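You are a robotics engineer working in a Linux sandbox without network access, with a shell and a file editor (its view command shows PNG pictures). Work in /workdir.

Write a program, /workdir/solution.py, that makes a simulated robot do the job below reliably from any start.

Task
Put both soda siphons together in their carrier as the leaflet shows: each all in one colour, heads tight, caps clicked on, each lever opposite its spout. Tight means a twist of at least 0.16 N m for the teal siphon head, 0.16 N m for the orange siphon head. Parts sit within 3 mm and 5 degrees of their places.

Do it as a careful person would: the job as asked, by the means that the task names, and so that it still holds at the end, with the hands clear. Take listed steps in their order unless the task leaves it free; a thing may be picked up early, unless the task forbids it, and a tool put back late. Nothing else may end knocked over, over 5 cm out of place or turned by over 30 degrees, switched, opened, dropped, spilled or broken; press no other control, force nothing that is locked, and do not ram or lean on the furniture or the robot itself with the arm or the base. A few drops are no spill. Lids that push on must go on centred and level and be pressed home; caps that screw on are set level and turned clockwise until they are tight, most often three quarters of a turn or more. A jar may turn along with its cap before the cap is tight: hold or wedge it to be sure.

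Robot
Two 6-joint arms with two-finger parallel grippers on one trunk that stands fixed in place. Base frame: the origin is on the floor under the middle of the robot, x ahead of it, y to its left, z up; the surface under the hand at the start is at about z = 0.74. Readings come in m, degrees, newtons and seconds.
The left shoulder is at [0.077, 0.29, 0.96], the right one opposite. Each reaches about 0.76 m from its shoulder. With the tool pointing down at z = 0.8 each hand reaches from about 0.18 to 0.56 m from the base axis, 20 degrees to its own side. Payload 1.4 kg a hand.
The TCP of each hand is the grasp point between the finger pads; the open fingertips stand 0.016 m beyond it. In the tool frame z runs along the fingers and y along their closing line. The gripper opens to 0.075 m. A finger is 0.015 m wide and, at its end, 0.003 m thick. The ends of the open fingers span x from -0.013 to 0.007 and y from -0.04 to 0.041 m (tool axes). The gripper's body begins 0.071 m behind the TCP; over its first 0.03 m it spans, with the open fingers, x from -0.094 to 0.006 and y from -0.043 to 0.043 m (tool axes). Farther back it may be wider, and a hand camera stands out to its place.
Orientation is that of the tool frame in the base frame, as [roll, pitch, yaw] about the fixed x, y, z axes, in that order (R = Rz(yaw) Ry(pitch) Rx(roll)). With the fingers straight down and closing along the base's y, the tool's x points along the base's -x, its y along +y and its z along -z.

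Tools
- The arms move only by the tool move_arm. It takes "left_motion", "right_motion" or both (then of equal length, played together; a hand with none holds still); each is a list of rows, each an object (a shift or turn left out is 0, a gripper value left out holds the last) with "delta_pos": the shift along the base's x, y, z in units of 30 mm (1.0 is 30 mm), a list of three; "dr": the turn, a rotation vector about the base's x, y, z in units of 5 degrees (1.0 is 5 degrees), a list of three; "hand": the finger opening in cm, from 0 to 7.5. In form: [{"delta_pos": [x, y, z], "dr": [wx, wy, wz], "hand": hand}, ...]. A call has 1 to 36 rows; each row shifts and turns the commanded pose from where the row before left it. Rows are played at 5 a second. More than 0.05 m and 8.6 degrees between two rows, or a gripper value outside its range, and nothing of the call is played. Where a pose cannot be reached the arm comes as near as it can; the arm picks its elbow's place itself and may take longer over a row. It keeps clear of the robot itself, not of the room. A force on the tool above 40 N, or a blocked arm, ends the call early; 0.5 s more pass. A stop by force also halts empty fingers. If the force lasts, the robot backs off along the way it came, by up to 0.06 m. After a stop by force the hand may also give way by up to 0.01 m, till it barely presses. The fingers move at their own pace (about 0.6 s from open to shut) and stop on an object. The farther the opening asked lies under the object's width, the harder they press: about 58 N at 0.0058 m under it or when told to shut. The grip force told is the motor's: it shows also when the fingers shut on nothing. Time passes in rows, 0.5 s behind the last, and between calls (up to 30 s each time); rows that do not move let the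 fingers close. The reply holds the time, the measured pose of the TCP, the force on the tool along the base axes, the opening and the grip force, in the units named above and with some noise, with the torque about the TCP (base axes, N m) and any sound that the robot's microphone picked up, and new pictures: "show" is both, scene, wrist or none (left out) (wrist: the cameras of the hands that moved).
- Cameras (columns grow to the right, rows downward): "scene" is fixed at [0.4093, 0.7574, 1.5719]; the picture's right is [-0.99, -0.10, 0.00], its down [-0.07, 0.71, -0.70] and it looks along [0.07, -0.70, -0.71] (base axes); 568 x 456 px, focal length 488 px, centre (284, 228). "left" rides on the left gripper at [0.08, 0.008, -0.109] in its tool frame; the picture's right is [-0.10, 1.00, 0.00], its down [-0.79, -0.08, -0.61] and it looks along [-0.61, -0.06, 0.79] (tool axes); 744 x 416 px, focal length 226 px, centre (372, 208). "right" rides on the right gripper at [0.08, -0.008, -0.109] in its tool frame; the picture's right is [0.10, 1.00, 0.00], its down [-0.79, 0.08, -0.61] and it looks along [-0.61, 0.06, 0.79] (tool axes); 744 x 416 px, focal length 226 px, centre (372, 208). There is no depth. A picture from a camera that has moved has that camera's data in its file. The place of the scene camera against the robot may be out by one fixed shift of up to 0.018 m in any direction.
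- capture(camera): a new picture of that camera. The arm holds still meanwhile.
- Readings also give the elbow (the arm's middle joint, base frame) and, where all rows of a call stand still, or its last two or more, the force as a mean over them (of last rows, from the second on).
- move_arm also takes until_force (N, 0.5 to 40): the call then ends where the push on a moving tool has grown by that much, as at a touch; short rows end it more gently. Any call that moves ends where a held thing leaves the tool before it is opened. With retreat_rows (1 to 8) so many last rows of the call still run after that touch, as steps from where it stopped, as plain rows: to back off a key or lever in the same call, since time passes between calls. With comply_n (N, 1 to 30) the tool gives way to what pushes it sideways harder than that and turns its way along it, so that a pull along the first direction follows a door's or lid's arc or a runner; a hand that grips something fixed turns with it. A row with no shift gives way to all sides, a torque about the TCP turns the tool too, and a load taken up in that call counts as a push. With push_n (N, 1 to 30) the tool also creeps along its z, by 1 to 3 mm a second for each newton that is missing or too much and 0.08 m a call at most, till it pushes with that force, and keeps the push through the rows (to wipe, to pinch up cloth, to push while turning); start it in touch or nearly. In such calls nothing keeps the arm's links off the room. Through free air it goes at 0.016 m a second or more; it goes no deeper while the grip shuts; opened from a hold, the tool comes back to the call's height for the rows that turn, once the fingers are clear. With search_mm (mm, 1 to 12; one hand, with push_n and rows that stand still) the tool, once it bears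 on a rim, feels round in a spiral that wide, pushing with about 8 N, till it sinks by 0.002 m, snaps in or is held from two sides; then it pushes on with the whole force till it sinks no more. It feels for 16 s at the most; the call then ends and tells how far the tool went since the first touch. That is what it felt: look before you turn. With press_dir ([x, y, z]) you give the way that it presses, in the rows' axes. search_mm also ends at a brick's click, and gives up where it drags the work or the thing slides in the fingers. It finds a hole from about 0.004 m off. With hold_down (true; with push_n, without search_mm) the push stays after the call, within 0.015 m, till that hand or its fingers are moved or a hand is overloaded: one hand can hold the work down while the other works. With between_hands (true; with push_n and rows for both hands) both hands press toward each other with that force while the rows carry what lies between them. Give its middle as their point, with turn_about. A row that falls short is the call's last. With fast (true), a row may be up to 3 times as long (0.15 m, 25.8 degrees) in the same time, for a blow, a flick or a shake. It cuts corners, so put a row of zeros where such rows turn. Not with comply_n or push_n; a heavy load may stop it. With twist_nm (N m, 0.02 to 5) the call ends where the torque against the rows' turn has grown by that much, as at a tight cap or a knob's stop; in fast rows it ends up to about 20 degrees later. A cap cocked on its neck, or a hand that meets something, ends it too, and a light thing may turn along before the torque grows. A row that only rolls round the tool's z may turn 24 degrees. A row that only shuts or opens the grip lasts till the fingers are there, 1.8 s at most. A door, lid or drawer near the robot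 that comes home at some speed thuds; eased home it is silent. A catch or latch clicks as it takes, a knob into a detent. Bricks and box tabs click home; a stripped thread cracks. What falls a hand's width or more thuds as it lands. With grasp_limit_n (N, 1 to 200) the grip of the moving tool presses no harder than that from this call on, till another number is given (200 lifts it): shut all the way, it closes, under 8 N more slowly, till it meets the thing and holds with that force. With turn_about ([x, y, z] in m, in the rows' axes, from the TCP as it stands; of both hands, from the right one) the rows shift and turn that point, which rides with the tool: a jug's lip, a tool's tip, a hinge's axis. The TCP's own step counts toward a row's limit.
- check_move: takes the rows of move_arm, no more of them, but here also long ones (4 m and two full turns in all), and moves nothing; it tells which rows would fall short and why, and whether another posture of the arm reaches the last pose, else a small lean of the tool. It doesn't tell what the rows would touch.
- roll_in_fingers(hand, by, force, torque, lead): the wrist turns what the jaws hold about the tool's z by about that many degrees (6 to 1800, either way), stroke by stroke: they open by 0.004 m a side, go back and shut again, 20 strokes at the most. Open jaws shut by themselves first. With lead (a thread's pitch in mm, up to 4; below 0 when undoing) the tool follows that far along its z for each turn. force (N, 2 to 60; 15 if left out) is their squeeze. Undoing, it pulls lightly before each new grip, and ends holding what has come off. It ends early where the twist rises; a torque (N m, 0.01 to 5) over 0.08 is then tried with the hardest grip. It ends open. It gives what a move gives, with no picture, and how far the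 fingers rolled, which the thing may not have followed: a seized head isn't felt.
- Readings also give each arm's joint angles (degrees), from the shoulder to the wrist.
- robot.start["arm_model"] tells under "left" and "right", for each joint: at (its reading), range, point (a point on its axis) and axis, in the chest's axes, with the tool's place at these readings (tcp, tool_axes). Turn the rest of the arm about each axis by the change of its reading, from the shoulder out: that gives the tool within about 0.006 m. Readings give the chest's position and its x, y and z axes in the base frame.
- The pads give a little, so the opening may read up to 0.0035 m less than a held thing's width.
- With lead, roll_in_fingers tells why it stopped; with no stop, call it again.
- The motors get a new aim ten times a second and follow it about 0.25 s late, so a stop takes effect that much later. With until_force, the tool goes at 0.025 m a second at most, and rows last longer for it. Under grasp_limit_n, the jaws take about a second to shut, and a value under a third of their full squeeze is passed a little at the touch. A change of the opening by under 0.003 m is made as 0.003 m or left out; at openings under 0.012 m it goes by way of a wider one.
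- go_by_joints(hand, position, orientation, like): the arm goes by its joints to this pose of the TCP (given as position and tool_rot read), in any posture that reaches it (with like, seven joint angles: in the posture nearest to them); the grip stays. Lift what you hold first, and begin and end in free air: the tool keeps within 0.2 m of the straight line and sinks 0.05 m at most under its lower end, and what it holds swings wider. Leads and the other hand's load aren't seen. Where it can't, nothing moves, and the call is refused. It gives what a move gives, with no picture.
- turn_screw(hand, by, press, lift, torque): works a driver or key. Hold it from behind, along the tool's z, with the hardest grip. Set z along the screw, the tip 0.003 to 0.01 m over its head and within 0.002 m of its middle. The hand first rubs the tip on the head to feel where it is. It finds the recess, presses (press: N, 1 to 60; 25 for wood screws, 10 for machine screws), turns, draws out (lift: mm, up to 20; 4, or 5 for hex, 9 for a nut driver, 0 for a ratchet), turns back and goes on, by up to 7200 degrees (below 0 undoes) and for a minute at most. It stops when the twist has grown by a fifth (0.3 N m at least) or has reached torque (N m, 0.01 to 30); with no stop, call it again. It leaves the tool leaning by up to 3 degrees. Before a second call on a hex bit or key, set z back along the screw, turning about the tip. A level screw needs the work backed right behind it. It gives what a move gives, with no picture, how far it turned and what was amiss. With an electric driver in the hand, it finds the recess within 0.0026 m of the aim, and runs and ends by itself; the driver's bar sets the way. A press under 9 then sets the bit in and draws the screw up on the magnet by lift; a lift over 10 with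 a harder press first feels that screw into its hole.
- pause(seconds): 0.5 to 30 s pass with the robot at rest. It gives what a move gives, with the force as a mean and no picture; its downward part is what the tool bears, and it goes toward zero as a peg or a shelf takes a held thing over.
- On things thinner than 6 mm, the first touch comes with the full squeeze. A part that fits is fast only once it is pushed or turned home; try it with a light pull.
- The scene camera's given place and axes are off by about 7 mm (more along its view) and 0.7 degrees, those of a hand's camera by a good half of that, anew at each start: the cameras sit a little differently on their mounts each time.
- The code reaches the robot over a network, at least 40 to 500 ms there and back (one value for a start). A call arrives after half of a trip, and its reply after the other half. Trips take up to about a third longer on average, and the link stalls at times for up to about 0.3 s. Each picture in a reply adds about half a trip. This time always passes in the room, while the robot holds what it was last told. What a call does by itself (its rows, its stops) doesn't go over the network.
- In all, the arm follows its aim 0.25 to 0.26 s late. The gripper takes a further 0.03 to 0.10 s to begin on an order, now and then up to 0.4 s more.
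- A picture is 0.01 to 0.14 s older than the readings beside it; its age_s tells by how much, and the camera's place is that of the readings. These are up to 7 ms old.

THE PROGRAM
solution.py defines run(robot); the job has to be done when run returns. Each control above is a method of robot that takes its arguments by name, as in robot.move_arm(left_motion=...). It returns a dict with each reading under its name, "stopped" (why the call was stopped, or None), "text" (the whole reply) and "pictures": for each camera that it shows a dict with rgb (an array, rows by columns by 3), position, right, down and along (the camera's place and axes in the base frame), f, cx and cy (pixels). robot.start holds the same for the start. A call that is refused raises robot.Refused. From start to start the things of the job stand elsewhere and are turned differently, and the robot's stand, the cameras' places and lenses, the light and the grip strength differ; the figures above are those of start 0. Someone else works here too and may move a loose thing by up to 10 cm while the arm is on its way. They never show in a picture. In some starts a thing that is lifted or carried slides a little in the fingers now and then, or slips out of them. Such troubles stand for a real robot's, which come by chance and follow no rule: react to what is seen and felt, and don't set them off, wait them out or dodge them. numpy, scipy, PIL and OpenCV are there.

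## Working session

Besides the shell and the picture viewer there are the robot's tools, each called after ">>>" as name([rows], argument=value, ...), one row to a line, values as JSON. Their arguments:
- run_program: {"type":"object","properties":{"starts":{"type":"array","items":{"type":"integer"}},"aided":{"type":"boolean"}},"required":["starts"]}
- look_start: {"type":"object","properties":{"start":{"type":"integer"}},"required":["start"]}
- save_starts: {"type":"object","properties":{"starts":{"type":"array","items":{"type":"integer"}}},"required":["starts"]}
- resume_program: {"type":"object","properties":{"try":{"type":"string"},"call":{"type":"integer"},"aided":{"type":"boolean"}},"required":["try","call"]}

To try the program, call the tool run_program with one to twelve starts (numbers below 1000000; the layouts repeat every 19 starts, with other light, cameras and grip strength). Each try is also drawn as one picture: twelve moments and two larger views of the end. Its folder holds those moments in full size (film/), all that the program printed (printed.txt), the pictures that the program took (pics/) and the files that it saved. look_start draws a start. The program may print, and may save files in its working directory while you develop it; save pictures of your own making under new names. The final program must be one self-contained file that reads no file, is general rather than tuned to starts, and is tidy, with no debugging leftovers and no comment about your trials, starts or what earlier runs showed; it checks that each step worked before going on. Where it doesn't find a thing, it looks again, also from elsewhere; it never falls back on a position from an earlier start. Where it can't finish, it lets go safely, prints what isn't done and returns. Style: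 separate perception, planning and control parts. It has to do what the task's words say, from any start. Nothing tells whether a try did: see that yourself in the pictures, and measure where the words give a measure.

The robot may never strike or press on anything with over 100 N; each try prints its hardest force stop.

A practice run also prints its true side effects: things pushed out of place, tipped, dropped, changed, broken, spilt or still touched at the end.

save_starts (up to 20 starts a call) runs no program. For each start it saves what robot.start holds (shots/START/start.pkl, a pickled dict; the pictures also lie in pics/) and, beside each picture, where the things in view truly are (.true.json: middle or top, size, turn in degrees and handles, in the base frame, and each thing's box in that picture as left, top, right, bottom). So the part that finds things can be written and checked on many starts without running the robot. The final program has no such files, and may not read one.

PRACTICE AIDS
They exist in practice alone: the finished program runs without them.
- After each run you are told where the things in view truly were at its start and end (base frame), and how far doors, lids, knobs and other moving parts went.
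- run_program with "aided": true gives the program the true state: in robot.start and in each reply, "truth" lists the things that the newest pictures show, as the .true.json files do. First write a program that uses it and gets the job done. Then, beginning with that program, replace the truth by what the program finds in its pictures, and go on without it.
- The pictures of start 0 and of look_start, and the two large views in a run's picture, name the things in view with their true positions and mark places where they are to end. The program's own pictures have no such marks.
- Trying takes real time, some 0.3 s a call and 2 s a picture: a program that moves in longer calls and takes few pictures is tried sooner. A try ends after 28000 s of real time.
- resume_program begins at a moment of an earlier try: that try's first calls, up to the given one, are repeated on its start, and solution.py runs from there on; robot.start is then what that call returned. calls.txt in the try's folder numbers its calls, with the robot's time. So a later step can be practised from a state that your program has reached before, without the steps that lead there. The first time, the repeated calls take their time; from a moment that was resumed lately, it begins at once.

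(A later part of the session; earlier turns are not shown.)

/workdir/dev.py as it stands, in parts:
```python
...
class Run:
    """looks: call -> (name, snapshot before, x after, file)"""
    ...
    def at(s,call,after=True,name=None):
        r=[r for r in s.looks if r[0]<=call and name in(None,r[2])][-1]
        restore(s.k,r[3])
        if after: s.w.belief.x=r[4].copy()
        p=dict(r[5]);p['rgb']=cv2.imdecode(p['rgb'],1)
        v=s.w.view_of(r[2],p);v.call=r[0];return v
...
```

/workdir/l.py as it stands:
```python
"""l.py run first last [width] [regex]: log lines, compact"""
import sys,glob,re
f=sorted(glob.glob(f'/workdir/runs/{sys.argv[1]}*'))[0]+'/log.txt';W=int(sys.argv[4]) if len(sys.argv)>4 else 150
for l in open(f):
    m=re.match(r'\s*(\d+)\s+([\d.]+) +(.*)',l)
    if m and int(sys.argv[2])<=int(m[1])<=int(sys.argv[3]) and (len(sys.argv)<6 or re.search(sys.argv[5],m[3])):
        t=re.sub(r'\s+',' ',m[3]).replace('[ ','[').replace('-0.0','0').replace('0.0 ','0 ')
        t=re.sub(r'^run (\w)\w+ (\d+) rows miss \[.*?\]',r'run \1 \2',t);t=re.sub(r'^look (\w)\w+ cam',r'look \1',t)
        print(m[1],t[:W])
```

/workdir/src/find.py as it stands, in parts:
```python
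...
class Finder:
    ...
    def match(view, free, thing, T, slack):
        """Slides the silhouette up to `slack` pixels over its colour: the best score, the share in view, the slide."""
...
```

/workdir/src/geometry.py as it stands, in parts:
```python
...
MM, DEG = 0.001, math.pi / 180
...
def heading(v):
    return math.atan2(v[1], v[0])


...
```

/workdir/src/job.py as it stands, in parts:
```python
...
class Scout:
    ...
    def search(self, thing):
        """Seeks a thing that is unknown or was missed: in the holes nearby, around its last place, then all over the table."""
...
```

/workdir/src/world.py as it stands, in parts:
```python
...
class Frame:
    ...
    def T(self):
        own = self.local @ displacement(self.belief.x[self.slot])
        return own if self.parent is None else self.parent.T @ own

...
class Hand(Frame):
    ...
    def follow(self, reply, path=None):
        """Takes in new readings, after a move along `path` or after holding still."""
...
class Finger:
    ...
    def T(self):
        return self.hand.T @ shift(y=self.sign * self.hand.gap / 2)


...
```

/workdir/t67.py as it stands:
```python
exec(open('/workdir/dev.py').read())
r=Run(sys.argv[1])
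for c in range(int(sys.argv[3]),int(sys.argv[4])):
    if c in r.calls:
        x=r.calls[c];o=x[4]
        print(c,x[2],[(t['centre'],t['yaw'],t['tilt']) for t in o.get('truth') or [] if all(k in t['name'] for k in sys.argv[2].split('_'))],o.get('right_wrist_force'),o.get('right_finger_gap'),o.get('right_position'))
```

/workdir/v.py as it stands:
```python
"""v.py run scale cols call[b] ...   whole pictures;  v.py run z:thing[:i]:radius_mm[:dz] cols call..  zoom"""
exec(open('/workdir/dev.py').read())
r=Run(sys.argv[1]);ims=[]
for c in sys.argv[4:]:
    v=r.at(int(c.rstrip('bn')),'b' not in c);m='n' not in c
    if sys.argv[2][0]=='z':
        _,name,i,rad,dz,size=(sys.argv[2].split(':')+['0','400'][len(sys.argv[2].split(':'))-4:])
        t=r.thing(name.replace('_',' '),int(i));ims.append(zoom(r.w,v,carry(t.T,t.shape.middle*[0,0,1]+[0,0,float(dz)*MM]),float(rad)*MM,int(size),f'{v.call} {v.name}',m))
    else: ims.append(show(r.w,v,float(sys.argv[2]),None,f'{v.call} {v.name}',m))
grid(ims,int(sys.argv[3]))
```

```bash
cd /workdir && python3 l.py 034_start208 199 430 170 "SETB|take|set_down|put_aside|find |search|trim|fingers|TEXT|draw_in" | head -70; python3 t67.py 034_start208 red 205 300 | awk '{k=$3 $4 $5 $6 $7 $8 $9 $10 $11 $12; if(k!=p) print; p=k}' | cut -c1-170 | head -20
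```

```text
199 take red seal right lean 38 at [0.49 -0.15 0.74] q [27. 44. 101. 15. -31. -52.]
204 trim 0 calls [-0.7 -0.5 0.7 -0.4 -0.2 -0.2] -> [-0.7 -0.5 0.7 -0.4 -0.2 -0.2] True
208 trim 2 calls [0.1 0.6 -2.9 -0.2 -0.1 -0.1] -> [0.5 0.7 0.7 -0.3 -0.2 -0.3] True
209 fingers (0, 1.5) 24.4
214 TEXT ['heard: thud', 'stopped in row 9 (right hand): the held thing left the tool; the commanded pose is now the measured one']
218 fingers (np.float64(0.043),) 42.4
218 search red seal
221 find red seal [] None
223 find red seal [] None
224 find red seal [] None
226 find red seal [] None
227 find red seal [] None
229 find red seal ['0.32/90', '0.32/90', '0.31/90', '0.31/90', '0.29/0', '0.29/180'] [0.46 -0.23 0.75]
229 take_anyhow red seal
229 SETBACK no hand can get at the red seal
230 search red seal
233 find red seal ['0.33/90', '0.33/90', '0.33/90', '0.33/90', '0.31/0', '0.30/180'] [0.48 -0.24 0.75]
233 take_anyhow red seal
233 SETBACK no hand can get at the red seal
234 search red seal
237 find red seal ['0.34/90', '0.34/90', '0.34/90', '0.34/90', '0.32/0', '0.32/180'] [0.46 -0.23 0.75]
237 take_anyhow red seal
237 take red seal right lean 8 at [0.47 -0.23 0.74] q [8. 52. 79. 45. 3. 3.]
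241 trim 0 calls [2.3 0.4 3.6 0.2 -0.3 0.2] -> [2.3 0.4 3.6 0.2 -0.3 0.2] True
245 trim 2 calls [3.6 0.6 -9.0 0.3 -0.7 0.2] -> [-0.1 0.1 -0.8 0.1 0.1 0.0] True
246 trim 0 calls [-0.3 -0.2 -0.8 0.1 0 0] -> [-0.3 -0.2 -0.8 0.1 0 0] True
247 fingers (0, 1.5) 22.9
247 draw_in 
249 set_down red seal right lean 11 at [0.3 0.1 0.74] q [48. 56. 74. 51. 10. -83.]
257 trim 2 calls [1.6 0.3 -5.8 0.7 0.3 0.1] -> [-1.9 0.2 0.3 0 0.3 0.3] True
258 fingers (0.038900000000000004,) 39.0
260 take red seal right lean 45 at [0.3 0.11 0.74] q [58. 38. 121. -21. 1. -0.]
265 trim 0 calls [1.2 2.2 3.0 0.9 -0.4 0] -> [1.2 2.2 3.0 0.9 -0.4 0] True
269 trim 2 calls [1.2 2.5 -0.7 0.7 -0.3 0] -> [0.2 0.2 0 0.1 0 -0.1] True
270 fingers (0, 1.5) 0.0
270 SETBACK the fingers missed the red seal
272 fingers (np.float64(0.043),) 42.6
273 search red seal
276 find red seal ['0.64/180', '0.53/0'] [0.3 0.12 0.75]
276 take red seal left lean 142 at [0.3 0.12 0.75] q [-18. 56. 94. 55. -26. 42.]
282 trim 1 calls [-3.4 -4.6 0.6 -0.4 0.2 -0.2] -> [0.6 -0.5 -0.5 -0.1 -0.4 0.3] True
296 trim 12 calls [-0.6 1.0 -5.2 -0.2 -0.1 0.1] -> [-0.3 1.6 -2.7 0.3 -0.8 0.5] False
297 fingers (0, 1.5) 24.6
299 set_down red seal left lean 141 at [0.37 0.08 0.75] q [-40. 30. 150. -52. 9. 8.]
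307 trim 2 calls [1.6 -1.9 -4.2 -0.7 -1.4 0.2] -> [0.4 -1.4 0.4 -0.9 -1.4 -0.4] True
308 fingers (0.0356,) 35.8
310 take red seal left lean 83 at [0.37 0.08 0.75] q [-36. 55. 75. 54. -0. 7.]
314 trim 0 calls [-1.3 0.4 3.6 0.4 -0.1 0] -> [-1.3 0.4 3.6 0.4 -0.1 0] True
322 trim 6 calls [0.6 -2.2 -5.3 -0.3 -0.3 -0.2] -> [-0.9 0.6 -0.4 0.2 0.4 0.2] True
323 fingers (0, 1.5) 24.1
334 trim 1 calls [1.7 -1.1 6.3 -0.5 -0.1 0.0] -> [0.6 -0.9 3.6 -0.2 0.1 -0.4] True
343 trim 8 calls [0.1 -1.0 2.7 0 0.3 0.0] -> [0.2 -0.1 -0.9 -1.6 1.3 0.4] True
359 trim 14 calls [2.0 -0.5 -0.8 -2.1 2.0 0.0] -> [-1.4 -1.0 -3.8 -2.7 1.1 -0.8] False
375 trim 14 calls [-1.5 1.4 -4.0 -3.3 1.3 -0.1] -> [0.4 -0.8 -0.3 -2.7 3.5 0.4] False
391 trim 14 calls [1.0 -0.8 -0.1 -4.0 2.3 -0.1] -> [-0.3 0.2 0.2 -4.6 1.8 -0.3] False
407 trim 14 calls [0.1 0.5 0.5 -4.5 1.6 -0.2] -> [0.3 -0.6 -0.5 -4.3 3.4 -0.3] False
423 trim 14 calls [1.1 -0.7 -0.5 -3.6 5.2 0.1] -> [-0.5 0 -0.6 -6.2 6.2 0.2] False
428 fingers (0.0373,) 37.4
205 move_arm [] [2.6, 2.2, -0.7] 0.043 [0.4877, -0.1511, 0.763]
206 capture [] None None None
207 move_arm [] [1.2, 0.6, -0.4] 0.043 [0.4898, -0.1491, 0.7625]
208 move_arm [] [1.1, -0.5, 0.1] 0.043 [0.4874, -0.1508, 0.7592]
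209 move_arm [] [1.0, 1.9, -0.3] 0.0244 [0.4872, -0.1499, 0.7593]
210 move_arm [] [3.0, 1.8, -0.8] 0.0244 [0.486, -0.1509, 0.797]
211 capture [] None None None
212 pause [] [3.5, 2.1, -0.2] 0.0244 [0.4859, -0.1509, 0.7969]
213 go_by_joints [] [0.3, 0.0, -0.8] 0.0244 [0.4859, -0.151, 0.7968]
214 move_arm [] [0.3, 1.1, -2.2] 0.0 [0.4895, -0.1513, 0.972]
215 pause [] [-0.9, 0.9, -0.3] 0.0 [0.4892, -0.1508, 0.9717]
216 go_by_joints [] [0.6, -0.6, 0.3] 0.0 [0.4891, -0.1507, 0.9716]
217 pause [] [0.2, 0.7, -0.3] 0.0 [0.4891, -0.1507, 0.9716]
218 move_arm [] [-0.1, 0.6, -0.1] 0.0424 [0.4891, -0.1505, 0.9716]
219 capture [] None None None
222 move_arm [([0.265, 0.755, 0.766], -90.0, 0)] [3.3, -0.2, 2.8] 0.0424 [0.4789, -0.254, 1.073]
223 capture [([0.265, 0.755, 0.766], -90.0, 0)] None None None
225 move_arm [([0.265, 0.755, 0.766], -90.0, 0)] [2.3, 0.3, 0.3] 0.0424 [0.4271, -0.1779, 1.0717]
226 capture [([0.265, 0.755, 0.766], -90.0, 0)] None None None
228 move_arm [([0.265, 0.755, 0.766], -90.0, 0)] [2.2, 0.2, 1.5] 0.0745 [0.4196, -0.2498, 1.0165]
```

```bash
cd /workdir && python3 l.py 034_start194 760 790 170 ; python3 l.py 034_start194 480 560 200 "RESPUN|STROKE|STEP"; python3 l.py 034_start194 800 913 200 "RESPUN|STROKE|STEP" ; echo; python3 l.py 034_start200 700 930 200 "RESPUN|STROKE|STEP" | tail -22
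```

```text
760 look r 0.5mm 0.04deg tbottle:87/98 thead:209/98 ohead:196/99 bpin:60/98^1.1
760 shows True
760 confirmed True [0.2 -0.4 -0.1 0.4 0.2 0] [([0.551, 0.03, 0.949], 0, 155.0, 0.933)]
760 STEP fit brass pin
760 take brass pin right lean 38 at [0.28 -0.33 0.74] q [-24. 10. 151. 16. 34. 83.]
763 run r 19 [-0.7 -0.6 -1.3 0 0.2 -0.1]
764 look r 0.7mm 0.13deg wcarrier:107/97 tbottle:47/98 bstand:264/99 tcap:40/99 ocap:114/99 bpin:147/99^2.2
765 trim 1 calls [0.1 3.7 -0.4 0.4 0.3 0.1] -> [0.6 -0.7 0.3 -0.3 -0.3 0] True
766 run r 4 [0.8 1.6 -0.6 0.4 -0.1 0.2]
767 look r 0.4mm 0.15deg wcarrier:44/95 tbottle:44/99 bstand:165/99 tcap:58/99 ocap:123/99 MISSED:brass pin
768 trim 1 calls [-0.8 -1.5 -4.6 -0.5 0 -0.2] -> [0.6 -0.3 -0.5 0.1 -0.4 -0.7] True
769 fingers (0, 25) 0.0
769 SETBACK the fingers missed the brass pin
769 STEP fit brass pin
769 recover 
771 fingers (np.float64(0.0316),) 31.8
772 run r 5 [0.2 -0.1 -0.2 0 0.1 0]
772 search brass pin
773 look s 0.1mm 0.00deg wcarrier:273/99 obottle:34/99 bstand:170/99 ohead:130/96 ocap:44/98
774 look l 0.3mm 0.07deg wcarrier:91/98 tbottle:97/97 obottle:176/99 bstand:282/97 thead:252/98 ohead:224/98 ocap:82/99 bpin:82/99^1.3
775 look r 0.5mm 0.11deg wcarrier:106/97 tbottle:43/99 bstand:280/99 tcap:57/99 ocap:119/99
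775 find brass pin ['0.49/85', '0.46/85', '0.41/85', '0.40/85'] [0.27 -0.33 0.75]
775 trial 0.70 [0.86 -0.5 0.09]
775 trial 0.72 [0.96 -0.26 0.09]
775 trial 0.43 [-0.86 0.5 0.09]
775 trial 0.59 [0.7 -0.7 0.09]
775 take brass pin right lean 83 at [0.27 -0.33 0.75] q [-11. 27. 129. 26. -1. -16.]
778 run r 25 [6.0 -1.6 -0.1 -0.2 -0.9 -0.1]
779 look r 0.6mm 0.13deg wcarrier:304/98 obottle:128/99 bstand:331/99 bpin:138/99
781 trim 2 calls [-7.7 0.7 0.3 -0.1 0.7 -0.4] -> [-2.0 0.3 -1.2 0 0.2 0] True
782 run r 5 [-2.6 0.9 -0.2 0.1 0.4 0.1]
783 look r 0.6mm 0.09deg wcarrier:272/98 obottle:69/99 bstand:374/98 bpin:158/99
786 trim 3 calls [2.5 -1.1 -5.0 0 -0.5 -0.1] -> [-0.7 0.1 -0.2 0.4 0.1 0] True
787 fingers (0, 25) 15.0
788 run r 5 [-1.1 0.1 -1.1 0.1 0.2 -0.1]
789 look r 0.3mm 0.10deg wcarrier:298/98 obottle:118/99 bstand:362/99 bpin:124/99^1.4
483 STROKE -7 push 2 Mz -0.13 turned 1338 height 144.9 spin 179 [('bottle', -122.0, 0.752), ('head', -95.0, 0.897), ('cap', -11.0, 0.74)]
487 RESPUN teal head -4.5 now -95.3 True [('bottle', -122.0, 0.752), ('head', -95.0, 0.897), ('cap', -11.0, 0.74)]
499 STROKE -5 push 2 Mz -0.11 turned 1334 height 145.0 spin 180 [('bottle', -121.0, 0.752), ('head', -94.0, 0.897), ('cap', -11.0, 0.74)]
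503 RESPUN teal head 0 now -90.5 False [('bottle', -121.0, 0.752), ('head', -94.0, 0.897), ('cap', -11.0, 0.74)]
505 RESPUN teal head -2.3 now -92.9 False [('bottle', -121.0, 0.752), ('head', -94.0, 0.897), ('cap', -11.0, 0.74)]
507 RESPUN teal head -1.5 now -94.3 True [('bottle', -121.0, 0.752), ('head', -94.0, 0.897), ('cap', -11.0, 0.74)]
517 STROKE -4 push 2 Mz -0.13 turned 1330 height 144.9 spin 179 [('bottle', -124.0, 0.752), ('head', -96.0, 0.897), ('cap', -11.0, 0.74)]
517 STEP fit orange head
560 STEP tighten orange head
821 STEP fit teal cap
824 RESPUN teal cap 0.6 now -10.3 True [('bottle', -124.0, 0.752), ('head', -96.0, 0.897), ('cap', -11.0, 0.74)]
843 RESPUN teal head -6.2 now -96.8 True [('bottle', -124.0, 0.752), ('head', -96.0, 0.897), ('cap', -90.0, 0.962)]
843 RESPUN teal cap 0 now -90.3 False [('bottle', -124.0, 0.752), ('head', -96.0, 0.897), ('cap', -90.0, 0.962)]
846 RESPUN teal head 0.2 now -96.6 True [('bottle', -124.0, 0.752), ('head', -96.0, 0.897), ('cap', -97.0, 0.964)]
846 RESPUN teal cap 0 now -96.6 False [('bottle', -124.0, 0.752), ('head', -96.0, 0.897), ('cap', -97.0, 0.964)]
851 RESPUN teal head 0.7 now -95.9 True [('bottle', -124.0, 0.752), ('head', -96.0, 0.897), ('cap', -97.0, 0.956)]
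851 RESPUN teal cap 0 now -97.1 False [('bottle', -124.0, 0.752), ('head', -96.0, 0.897), ('cap', -97.0, 0.956)]
858 RESPUN teal head 0.3 now -95.7 True [('bottle', -124.0, 0.752), ('head', -96.0, 0.897), ('cap', -96.0, 0.956)]
858 RESPUN teal cap 0 now -95.9 False [('bottle', -124.0, 0.752), ('head', -96.0, 0.897), ('cap', -96.0, 0.956)]
863 RESPUN teal head 0.1 now -95.6 True [('bottle', -124.0, 0.752), ('head', -96.0, 0.897), ('cap', -96.0, 0.943)]
863 RESPUN teal cap 0 now -95.9 False [('bottle', -124.0, 0.752), ('head', -96.0, 0.897), ('cap', -96.0, 0.943)]
871 RESPUN teal cap 0 now -95.9 False [('bottle', -124.0, 0.752), ('head', -96.0, 0.897), ('cap', -96.0, 0.943)]
871 STEP fit orange cap
874 RESPUN orange cap -11.9 now -132.6 True [('bottle', -83.0, 0.752), ('head', -89.0, 0.897), ('cap', -132.0, 0.74)]
894 RESPUN orange head -0.2 now -89.8 True [('bottle', -83.0, 0.752), ('head', -89.0, 0.897), ('cap', -89.0, 0.96)]
894 RESPUN orange cap 0 now -90 False [('bottle', -83.0, 0.752), ('head', -89.0, 0.897), ('cap', -89.0, 0.96)]
900 RESPUN orange head 0.2 now -89.6 True [('bottle', -83.0, 0.752), ('head', -89.0, 0.897), ('cap', -90.0, 0.958)]
900 RESPUN orange cap 0 now -90.4 False [('bottle', -83.0, 0.752), ('head', -89.0, 0.897), ('cap', -90.0, 0.958)]
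905 RESPUN orange head 0.2 now -89.3 True [('bottle', -83.0, 0.752), ('head', -89.0, 0.897), ('cap', -90.0, 0.947)]
905 RESPUN orange cap 0 now -90.4 False [('bottle', -83.0, 0.752), ('head', -89.0, 0.897), ('cap', -90.0, 0.947)]
913 RESPUN orange cap -0.7 now -91.3 False [('bottle', -83.0, 0.752), ('head', -90.0, 0.897), ('cap', -90.0, 0.943)]
913 STEP leave

827 RESPUN teal head -0.3 now -90.4 True [('bottle', 77.0, 0.752), ('head', -91.0, 0.897), ('cap', -91.0, 0.963)]
827 RESPUN teal cap 0 now -90.6 False [('bottle', 77.0, 0.752), ('head', -91.0, 0.897), ('cap', -91.0, 0.963)]
832 RESPUN teal head -0.2 now -90.5 True [('bottle', 77.0, 0.752), ('head', -91.0, 0.897), ('cap', -91.0, 0.957)]
832 RESPUN teal cap 0 now -90.4 False [('bottle', 77.0, 0.752), ('head', -91.0, 0.897), ('cap', -91.0, 0.957)]
838 RESPUN teal head -0.2 now -90.7 True [('bottle', 77.0, 0.752), ('head', -91.0, 0.897), ('cap', -91.0, 0.956)]
838 RESPUN teal cap 0 now -90.3 False [('bottle', 77.0, 0.752), ('head', -91.0, 0.897), ('cap', -91.0, 0.956)]
844 RESPUN teal head 0.2 now -90.4 True [('bottle', 77.0, 0.752), ('head', -91.0, 0.897), ('cap', -91.0, 0.947)]
844 RESPUN teal cap 0 now -90.3 False [('bottle', 77.0, 0.752), ('head', -91.0, 0.897), ('cap', -91.0, 0.947)]
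852 STEP fit teal cap
855 STEP fit orange cap
858 RESPUN orange cap 0.2 now 4.9 True [('bottle', 69.0, 0.752), ('head', -94.0, 0.897), ('cap', 5.0, 0.74)]
882 RESPUN orange cap -0.3 now -59.8 False [('bottle', 69.0, 0.752), ('head', -94.0, 0.897), ('cap', -60.0, 0.74)]
884 RESPUN orange cap 0.1 now -59.5 False [('bottle', 69.0, 0.752), ('head', -94.0, 0.897), ('cap', -60.0, 0.74)]
886 RESPUN orange cap -0.1 now -59.7 False [('bottle', 69.0, 0.752), ('head', -94.0, 0.897), ('cap', -60.0, 0.74)]
907 RESPUN orange head -4.3 now -94.1 True [('bottle', 69.0, 0.752), ('head', -94.0, 0.897), ('cap', -90.0, 0.959)]
907 RESPUN orange cap 0 now -89.7 False [('bottle', 69.0, 0.752), ('head', -94.0, 0.897), ('cap', -90.0, 0.959)]
916 RESPUN orange head -0.2 now -94.3 True [('bottle', 69.0, 0.752), ('head', -94.0, 0.897), ('cap', -95.0, 0.957)]
916 RESPUN orange cap 0 now -94.6 False [('bottle', 69.0, 0.752), ('head', -94.0, 0.897), ('cap', -95.0, 0.957)]
922 RESPUN orange head 0.2 now -94.1 True [('bottle', 69.0, 0.752), ('head', -94.0, 0.897), ('cap', -95.0, 0.948)]
922 RESPUN orange cap 0 now -94.7 False [('bottle', 69.0, 0.752), ('head', -94.0, 0.897), ('cap', -95.0, 0.948)]
930 RESPUN orange cap -0.1 now -94.7 False [('bottle', 69.0, 0.752), ('head', -94.0, 0.897), ('cap', -95.0, 0.943)]
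930 STEP leave
```

```bash
cd /workdir && python3 t67.py 034_start194 teal_head 462 519 | cut -c1-130 | grep -v capture; python3 l.py 034_start194 462 519 150 "trim|run|fingers|sweep|STROKE"
```

```text
463 move_arm [([0.55, 0.018, 0.925], -7.0, 0)] [1.1, 0.4, 0.7] 0.0399 [0.3103, -0.4441, 1.0759]
465 move_arm [([0.55, 0.018, 0.925], -7.0, 0)] [0.8, 1.3, 0.5] 0.0399 [0.3103, -0.4441, 1.0759]
466 move_arm [([0.549, 0.018, 0.925], -11.0, 1)] [0.6, 0.3, 0.9] 0.0399 [0.3103, -0.4441, 1.0759]
467 move_arm [([0.537, 0.032, 0.925], -95.0, 1)] [1.5, 0.3, -0.2] 0.0399 [0.3102, -0.4441, 1.076]
468 move_arm [([0.537, 0.032, 0.925], -95.0, 1)] [0.6, 0.7, 1.0] 0.0399 [0.3102, -0.4441, 1.076]
469 move_arm [([0.535, 0.035, 0.925], -96.0, 0)] [1.2, 0.0, -0.4] 0.0399 [0.3102, -0.4441, 1.076]
470 move_arm [([0.535, 0.035, 0.925], -96.0, 0)] [1.5, -0.1, 0.4] 0.0399 [0.3102, -0.4441, 1.076]
472 move_arm [([0.535, 0.035, 0.925], -96.0, 0)] [1.3, -0.5, -0.3] 0.0399 [0.3102, -0.4442, 1.0761]
474 pause [([0.535, 0.035, 0.925], -96.0, 0)] [0.6, 0.2, 0.0] 0.0399 [0.3101, -0.4442, 1.0761]
475 go_by_joints [([0.535, 0.035, 0.925], -96.0, 0)] [2.0, 0.4, -0.3] 0.0399 [0.3101, -0.4442, 1.0761]
476 move_arm [([0.535, 0.035, 0.925], -96.0, 0)] [0.7, -0.9, 0.7] 0.0399 [0.3101, -0.4442, 1.0762]
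478 move_arm [([0.535, 0.035, 0.925], -96.0, 0)] [0.8, -0.6, 0.5] 0.0399 [0.3101, -0.4442, 1.0762]
480 move_arm [([0.536, 0.034, 0.925], -101.0, 0)] [0.1, -0.3, 0.2] 0.0399 [0.3101, -0.4442, 1.0762]
481 move_arm [([0.536, 0.033, 0.925], -95.0, 0)] [0.7, -1.0, -0.1] 0.0399 [0.3101, -0.4442, 1.0762]
482 move_arm [([0.536, 0.033, 0.925], -95.0, 0)] [0.5, -0.1, 0.7] 0.0399 [0.3101, -0.4442, 1.0762]
483 move_arm [([0.536, 0.033, 0.925], -95.0, 0)] [0.6, -0.2, -1.3] 0.0399 [0.3101, -0.4442, 1.0762]
484 move_arm [([0.536, 0.033, 0.925], -95.0, 0)] [0.9, 0.0, -0.3] 0.0399 [0.3101, -0.4442, 1.0763]
486 move_arm [([0.536, 0.033, 0.925], -95.0, 0)] [0.2, 0.0, 0.7] 0.0399 [0.31, -0.4442, 1.0763]
488 pause [([0.536, 0.033, 0.925], -95.0, 0)] [0.8, 0.4, -0.1] 0.0399 [0.31, -0.4442, 1.0763]
489 go_by_joints [([0.536, 0.033, 0.925], -95.0, 0)] [1.3, 0.1, -0.1] 0.0399 [0.31, -0.4442, 1.0763]
490 move_arm [([0.536, 0.033, 0.925], -95.0, 0)] [1.7, 0.1, 0.3] 0.0399 [0.31, -0.4442, 1.0765]
492 move_arm [([0.536, 0.033, 0.925], -95.0, 0)] [1.7, -0.7, 0.5] 0.0399 [0.31, -0.4442, 1.0765]
494 move_arm [([0.536, 0.033, 0.925], -95.0, 0)] [0.3, -0.7, 0.5] 0.0399 [0.31, -0.4442, 1.0765]
495 move_arm [([0.536, 0.033, 0.925], -98.0, 0)] [0.8, -0.6, 0.3] 0.0399 [0.31, -0.4442, 1.0765]
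496 move_arm [([0.535, 0.031, 0.925], -94.0, 0)] [0.3, 0.0, -0.1] 0.0399 [0.31, -0.4442, 1.0765]
497 move_arm [([0.535, 0.031, 0.925], -94.0, 0)] [1.0, 0.1, 1.6] 0.0399 [0.31, -0.4442, 1.0765]
498 move_arm [([0.535, 0.031, 0.925], -94.0, 0)] [-0.1, -0.6, 0.0] 0.0399 [0.31, -0.4442, 1.0766]
499 move_arm [([0.535, 0.031, 0.925], -94.0, 0)] [0.3, -0.2, -0.5] 0.0399 [0.31, -0.4442, 1.0766]
500 move_arm [([0.535, 0.031, 0.925], -94.0, 0)] [1.3, -0.1, -0.1] 0.0399 [0.31, -0.4442, 1.0766]
502 move_arm [([0.535, 0.031, 0.925], -94.0, 0)] [0.6, -0.3, 0.0] 0.0399 [0.31, -0.4442, 1.0766]
504 move_arm [([0.535, 0.031, 0.925], -94.0, 0)] [1.9, -0.4, -0.1] 0.0399 [0.31, -0.4442, 1.0767]
506 move_arm [([0.535, 0.031, 0.925], -94.0, 0)] [0.7, -0.4, 0.5] 0.0399 [0.31, -0.4442, 1.0767]
508 pause [([0.535, 0.031, 0.925], -94.0, 0)] [0.6, -0.5, -0.1] 0.0399 [0.31, -0.4442, 1.0767]
509 go_by_joints [([0.535, 0.031, 0.925], -94.0, 0)] [1.0, -0.2, -0.2] 0.0399 [0.31, -0.4442, 1.0767]
510 move_arm [([0.535, 0.031, 0.925], -94.0, 0)] [1.6, -0.5, 0.2] 0.0399 [0.31, -0.4442, 1.0768]
512 move_arm [([0.535, 0.031, 0.925], -94.0, 0)] [0.2, -0.8, 1.2] 0.0399 [0.31, -0.4442, 1.0768]
514 move_arm [([0.537, 0.033, 0.925], -100.0, 1)] [0.9, -0.7, 0.2] 0.0399 [0.31, -0.4442, 1.0768]
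515 move_arm [([0.536, 0.03, 0.926], -96.0, 1)] [0.6, -2.4, 0.4] 0.0399 [0.3099, -0.4442, 1.0768]
516 move_arm [([0.536, 0.03, 0.926], -96.0, 1)] [0.6, -1.4, 0.3] 0.0399 [0.3099, -0.4442, 1.0768]
517 move_arm [([0.535, 0.032, 0.925], -96.0, 0)] [-0.1, 0.6, 0.8] 0.0399 [0.31, -0.4442, 1.0768]
518 pause [([0.535, 0.032, 0.925], -96.0, 0)] [-0.4, -0.8, 0.7] 0.0399 [0.31, -0.4442, 1.0768]
462 trim 0 calls [1.2 1.1 4.2 -0.2 -0.4 0.4] -> [1.2 1.1 4.2 -0.2 -0.4 0.4] True
463 run l 4 [-1.8 0.6 -2.8 0.3 0.3 0]
465 trim 1 calls [1.6 -0.6 -0.5 -0.3 -0.2 0.1] -> [0.3 -0.8 0 0.7 -0.2 0.0] True
466 fingers (0, 40) 31.1
468 trim 0 calls [-0.2 0 -0.4 0.4 -0.6 0.2] -> [-0.2 0 -0.4 0.4 -0.6 0.2] True
469 fingers (0.047,) 47.3
469 STROKE 84 push 2 Mz 0.15 turned 1345 height 144.8 spin 179 [('bottle', -123.0, 0.752), ('head', -96.0, 0.897), ('cap', -11.0, 0.74)]
470 run l 4 [0.1 -0.9 -2.6 0 0 -0.1]
472 run l 20 [-0.4 -0.1 -1.5 0.3 0 0.2]
473 sweep left 14.999999999999998 -75.0
476 run l 24 [-1.6 0.9 -5.2 0.2 0.7 0]
477 trim 0 calls [2.2 0.6 5.7 -0.2 -0.7 0.1] -> [2.2 0.6 5.7 -0.2 -0.7 0.1] True
478 run l 4 [-1.0 -1.5 -2.3 0 0.3 -0.1]
479 trim 0 calls [1.2 1.1 -0.7 -0.1 -0.4 0.1] -> [1.2 1.1 -0.7 -0.1 -0.4 0.1] True
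480 fingers (0, 40) 31.1
482 trim 0 calls [1.8 1.6 -0.3 0.3 0 0.4] -> [1.8 1.6 -0.3 0.3 0 0.4] True
483 fingers (0.047,) 47.3
483 STROKE -7 push 2 Mz -0.13 turned 1338 height 144.9 spin 179 [('bottle', -122.0, 0.752), ('head', -95.0, 0.897), ('cap', -11.0, 0.74)]
484 run l 4 [-0.1 -0.4 -0.8 0.1 0.2 0]
486 run l 20 [-0.5 -0.5 -0.1 0.1 0.1 -0.1]
487 sweep left 14.999999999999998 -75.0
490 run l 19 [-0.9 -0.4 -3.3 0.2 0.4 0.0]
491 trim 0 calls [1.3 2.2 4.2 -0.3 -0.5 0.1] -> [1.3 2.2 4.2 -0.3 -0.5 0.1] True
492 run l 4 [-1.6 -3.0 -0.4 0.2 0.3 -0.1]
494 trim 1 calls [1.3 2.2 -2.9 -0.2 -0.3 0.1] -> [0.3 0.4 0.7 -0.6 -0.5 -0.5] True
495 fingers (0, 40) 31.5
498 trim 1 calls [2.0 2.1 0.8 0 -0.1 0.3] -> [1.3 0.6 0.7 -0.1 0 0.1] True
499 fingers (0.047,) 47.3
499 STROKE -5 push 2 Mz -0.11 turned 1334 height 145.0 spin 180 [('bottle', -121.0, 0.752), ('head', -94.0, 0.897), ('cap', -11.0, 0.74)]
500 run l 4 [-1.0 -0.1 -1.7 0 0.2 0]
502 run l 27 [-1.0 -0.2 -0.1 -0.1 0.2 0.1]
504 run l 17 [0.3 -0.3 -5.2 0.3 0.1 0]
506 run l 10 [-0.6 0.6 -4.6 0.3 0.5 0]
507 sweep left 14.999999999999998 -75.0
510 run l 19 [0.1 -0.1 -3.0 0.1 0.4 0.3]
511 trim 0 calls [-0.3 -0.2 4.1 -0.1 -0.6 -0.3] -> [-0.3 -0.2 4.1 -0.1 -0.6 -0.3] True
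512 run l 4 [-0.1 0.4 -3.8 0 0.3 0.4]
513 trim 0 calls [0.3 -0.7 0.6 0 -0.3 -0.3] -> [0.3 -0.7 0.6 0 -0.3 -0.3] True
514 fingers (0, 40) 31.5
516 trim 0 calls [1.5 1.8 0.5 0.1 -0.3 0.2] -> [1.5 1.8 0.5 0.1 -0.3 0.2] True
517 fingers (0.047,) 47.3
517 STROKE -4 push 2 Mz -0.13 turned 1330 height 144.9 spin 179 [('bottle', -124.0, 0.752), ('head', -96.0, 0.897), ('cap', -11.0, 0.74)]
```

```bash
cd /workdir && python3 l.py 034_start208 323 431 170 "OFFSET|trim|line_up|enter|home|run|confirmed|watching"; python3 v.py 034_start194 1 2 764 767
```

```text
324 run l 5 [-0.8 0.5 0.1 0.2 0.2 0.0]
328 run l 24 [0.9 -0.7 0.3 -0.2 -0.4 -0.2]
330 run r 17 [1.6 -0.6 -2.0 0.1 0 0.1]
330 watching True from [-135.39 -101.09 82.64]
330 line_up left q [-43. 57. 63. -25. -1. 1.]
331 run l 2 [-1.4 0.4 -6.1 0.7 0.7 0]
333 OFFSET [-1.9 0.6 12.7 0.4 0.2 0] +- [0.2 0.2 0.1 0.4 0.4 0.1]
334 trim 1 calls [1.7 -1.1 6.3 -0.5 -0.1 0.0] -> [0.6 -0.9 3.6 -0.2 0.1 -0.4] True
335 run l 2 [0.3 0.6 0.2 0 -0.3 0.1]
335 enter 
343 trim 8 calls [0.1 -1.0 2.7 0 0.3 0.0] -> [0.2 -0.1 -0.9 -1.6 1.3 0.4] True
345 OFFSET [1.9 0.9 9.7 -1.6 -2.5 0] +- [0.2 0.2 0.1 0.4 0.4 0.1]
359 trim 14 calls [2.0 -0.5 -0.8 -2.1 2.0 0.0] -> [-1.4 -1.0 -3.8 -2.7 1.1 -0.8] False
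361 OFFSET [-1.2 -1.7 6.5 -2.8 -2.1 -0.1] +- [0.2 0.2 0.2 0.4 0.5 0.1]
375 trim 14 calls [-1.5 1.4 -4.0 -3.3 1.3 -0.1] -> [0.4 -0.8 -0.3 -2.7 3.5 0.4] False
377 OFFSET [0.9 0.8 10.4 -3.3 -3.2 -0.1] +- [0.3 0.3 0.2 0.6 0.7 0.1]
391 trim 14 calls [1.0 -0.8 -0.1 -4.0 2.3 -0.1] -> [-0.3 0.2 0.2 -4.6 1.8 -0.3] False
393 OFFSET [0.4 -0.6 10.9 -3.9 -2.7 -0.1] +- [0.2 0.2 0.1 0.4 0.5 0.1]
407 trim 14 calls [0.1 0.5 0.5 -4.5 1.6 -0.2] -> [0.3 -0.6 -0.5 -4.3 3.4 -0.3] False
409 OFFSET [1.1 0.8 10 -2.2 -6.0 -0.1] +- [0.3 0.3 0.2 0.6 0.8 0.1]
423 trim 14 calls [1.1 -0.7 -0.5 -3.6 5.2 0.1] -> [-0.5 0 -0.6 -6.2 6.2 0.2] False
425 OFFSET [0.4 -0.4 9.8 -4.4 -7.3 -0.3] +- [0.2 0.2 0.2 0.5 0.7 0.1]
426 entered [0.5 0.4 1.6 -4.2 -6.9 -0.3]
426 push_home 
427 home [0.2 -0.3 1.6 -4.1 -6.7 -0.2]
429 run l 5 [-1.2 -0.2 -5.2 0.2 0.2 -0.1]
431 confirmed True [-0.2 0.2 0 0.1 0.1 0] [([0.598, -0.192, 0.908], 0, -157.0, 0.9)]
```

View /workdir/v/a.png

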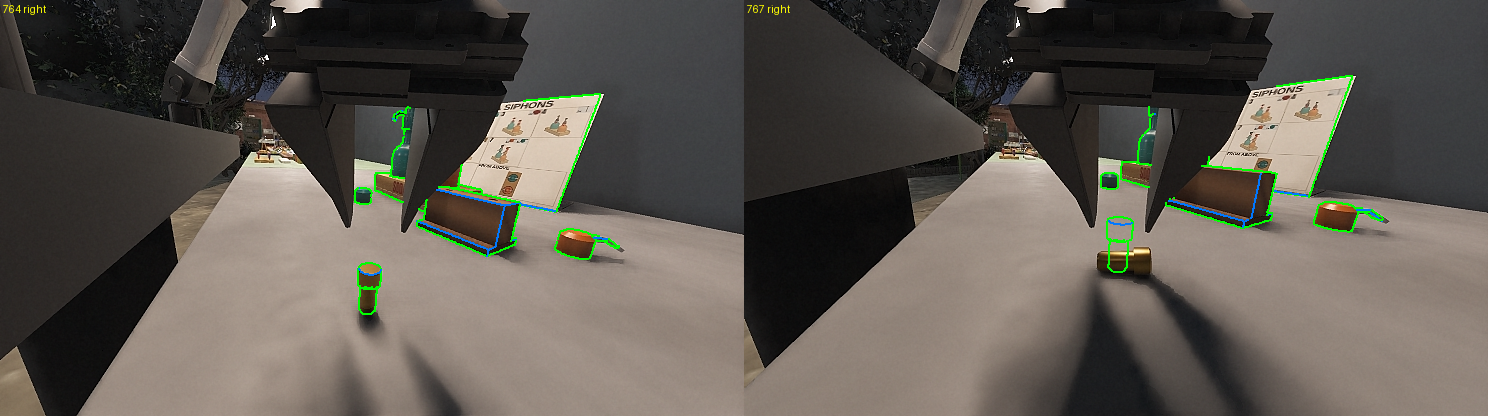

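```bash
cd /workdir && cat > t92.py <<'E'
exec(open('/workdir/dev.py').read())
import re
rows=[]
for run in sorted(glob.glob('runs/034_*')):
    r=Run(run[5:]);L=open(run+'/log.txt').read().split('\n');col=None
    for i,l in enumerate(L):
        m=re.search(r'STEP (\w+) (\w+) (\w+)',l)
        if m: step,col=m[1],m[2]
        m=re.match(r' *(\d+) .* fingers \(0, 40\) ([\d.]+)',l)
        if m and col and step in('tighten','face_front'):
            c=int(m[1]);x=r.calls[c];side='left' if 'left_motion' in x[3] else 'right'
            r.at(c);hand=r.w.hands[side];hand.follow(x[4])
            g=lambda o:[t['yaw'] for t in o.get('truth') or [] if t['name'].startswith(col) and t['name'].endswith('head')]
            a,b=g(r.calls[c-1][4]),g(x[4])
            if a and b: rows.append((step=='face_front',heading(hand.T[:2,1])/DEG,a[0],b[0],float(m[2])))
R=np.array(rows);pickle.dump(R,open('t92.pkl','wb'));print(len(R))
for name,sel in(('all',slice(None)),('face',R[:,0]==1)):
    rel=(R[sel,3]-90-R[sel,1]);rel0=(R[sel,2]-90-R[sel,1]);d=(R[sel,3]-R[sel,2]+180)%360-180
    print(name,'turn at closing',d.mean(),d.std(),np.percentile(d,[5,25,50,75,95]))
    for N in(8,10,12,14,16,18,20,24,32): z=np.exp(1j*N*rel*DEG).mean();print(N,round(abs(z),2),round(np.angle(z)/N/DEG,1),'before',round(abs(np.exp(1j*N*rel0*DEG).mean()),2))
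E
python3 t92.py
```

```text
386
all turn at closing 0.054404145077720206 2.413185666181673 [-4.  0.  0.  0.  4.]
8 0.3 -20.7 before 0.25
10 0.04 2.4 before 0.03
12 0.04 -9.3 before 0.06
14 0.06 -11.3 before 0.04
16 0.24 -0.1 before 0.08
18 0.02 -9.8 before 0.01
20 0.07 6.1 before 0.14
24 0.32 7.3 before 0.08
32 0.34 0.3 before 0.04
face turn at closing -0.78 2.46 [-6.  0.  0.  0.  3.]
8 0.32 -21.3 before 0.29
10 0.12 3.2 before 0.07
12 0.05 -7.0 before 0.06
14 0.26 11.0 before 0.19
16 0.2 1.2 before 0.21
18 0.08 -8.7 before 0.05
20 0.16 -8.3 before 0.19
24 0.3 6.5 before 0.13
32 0.33 -0.9 before 0.22
```

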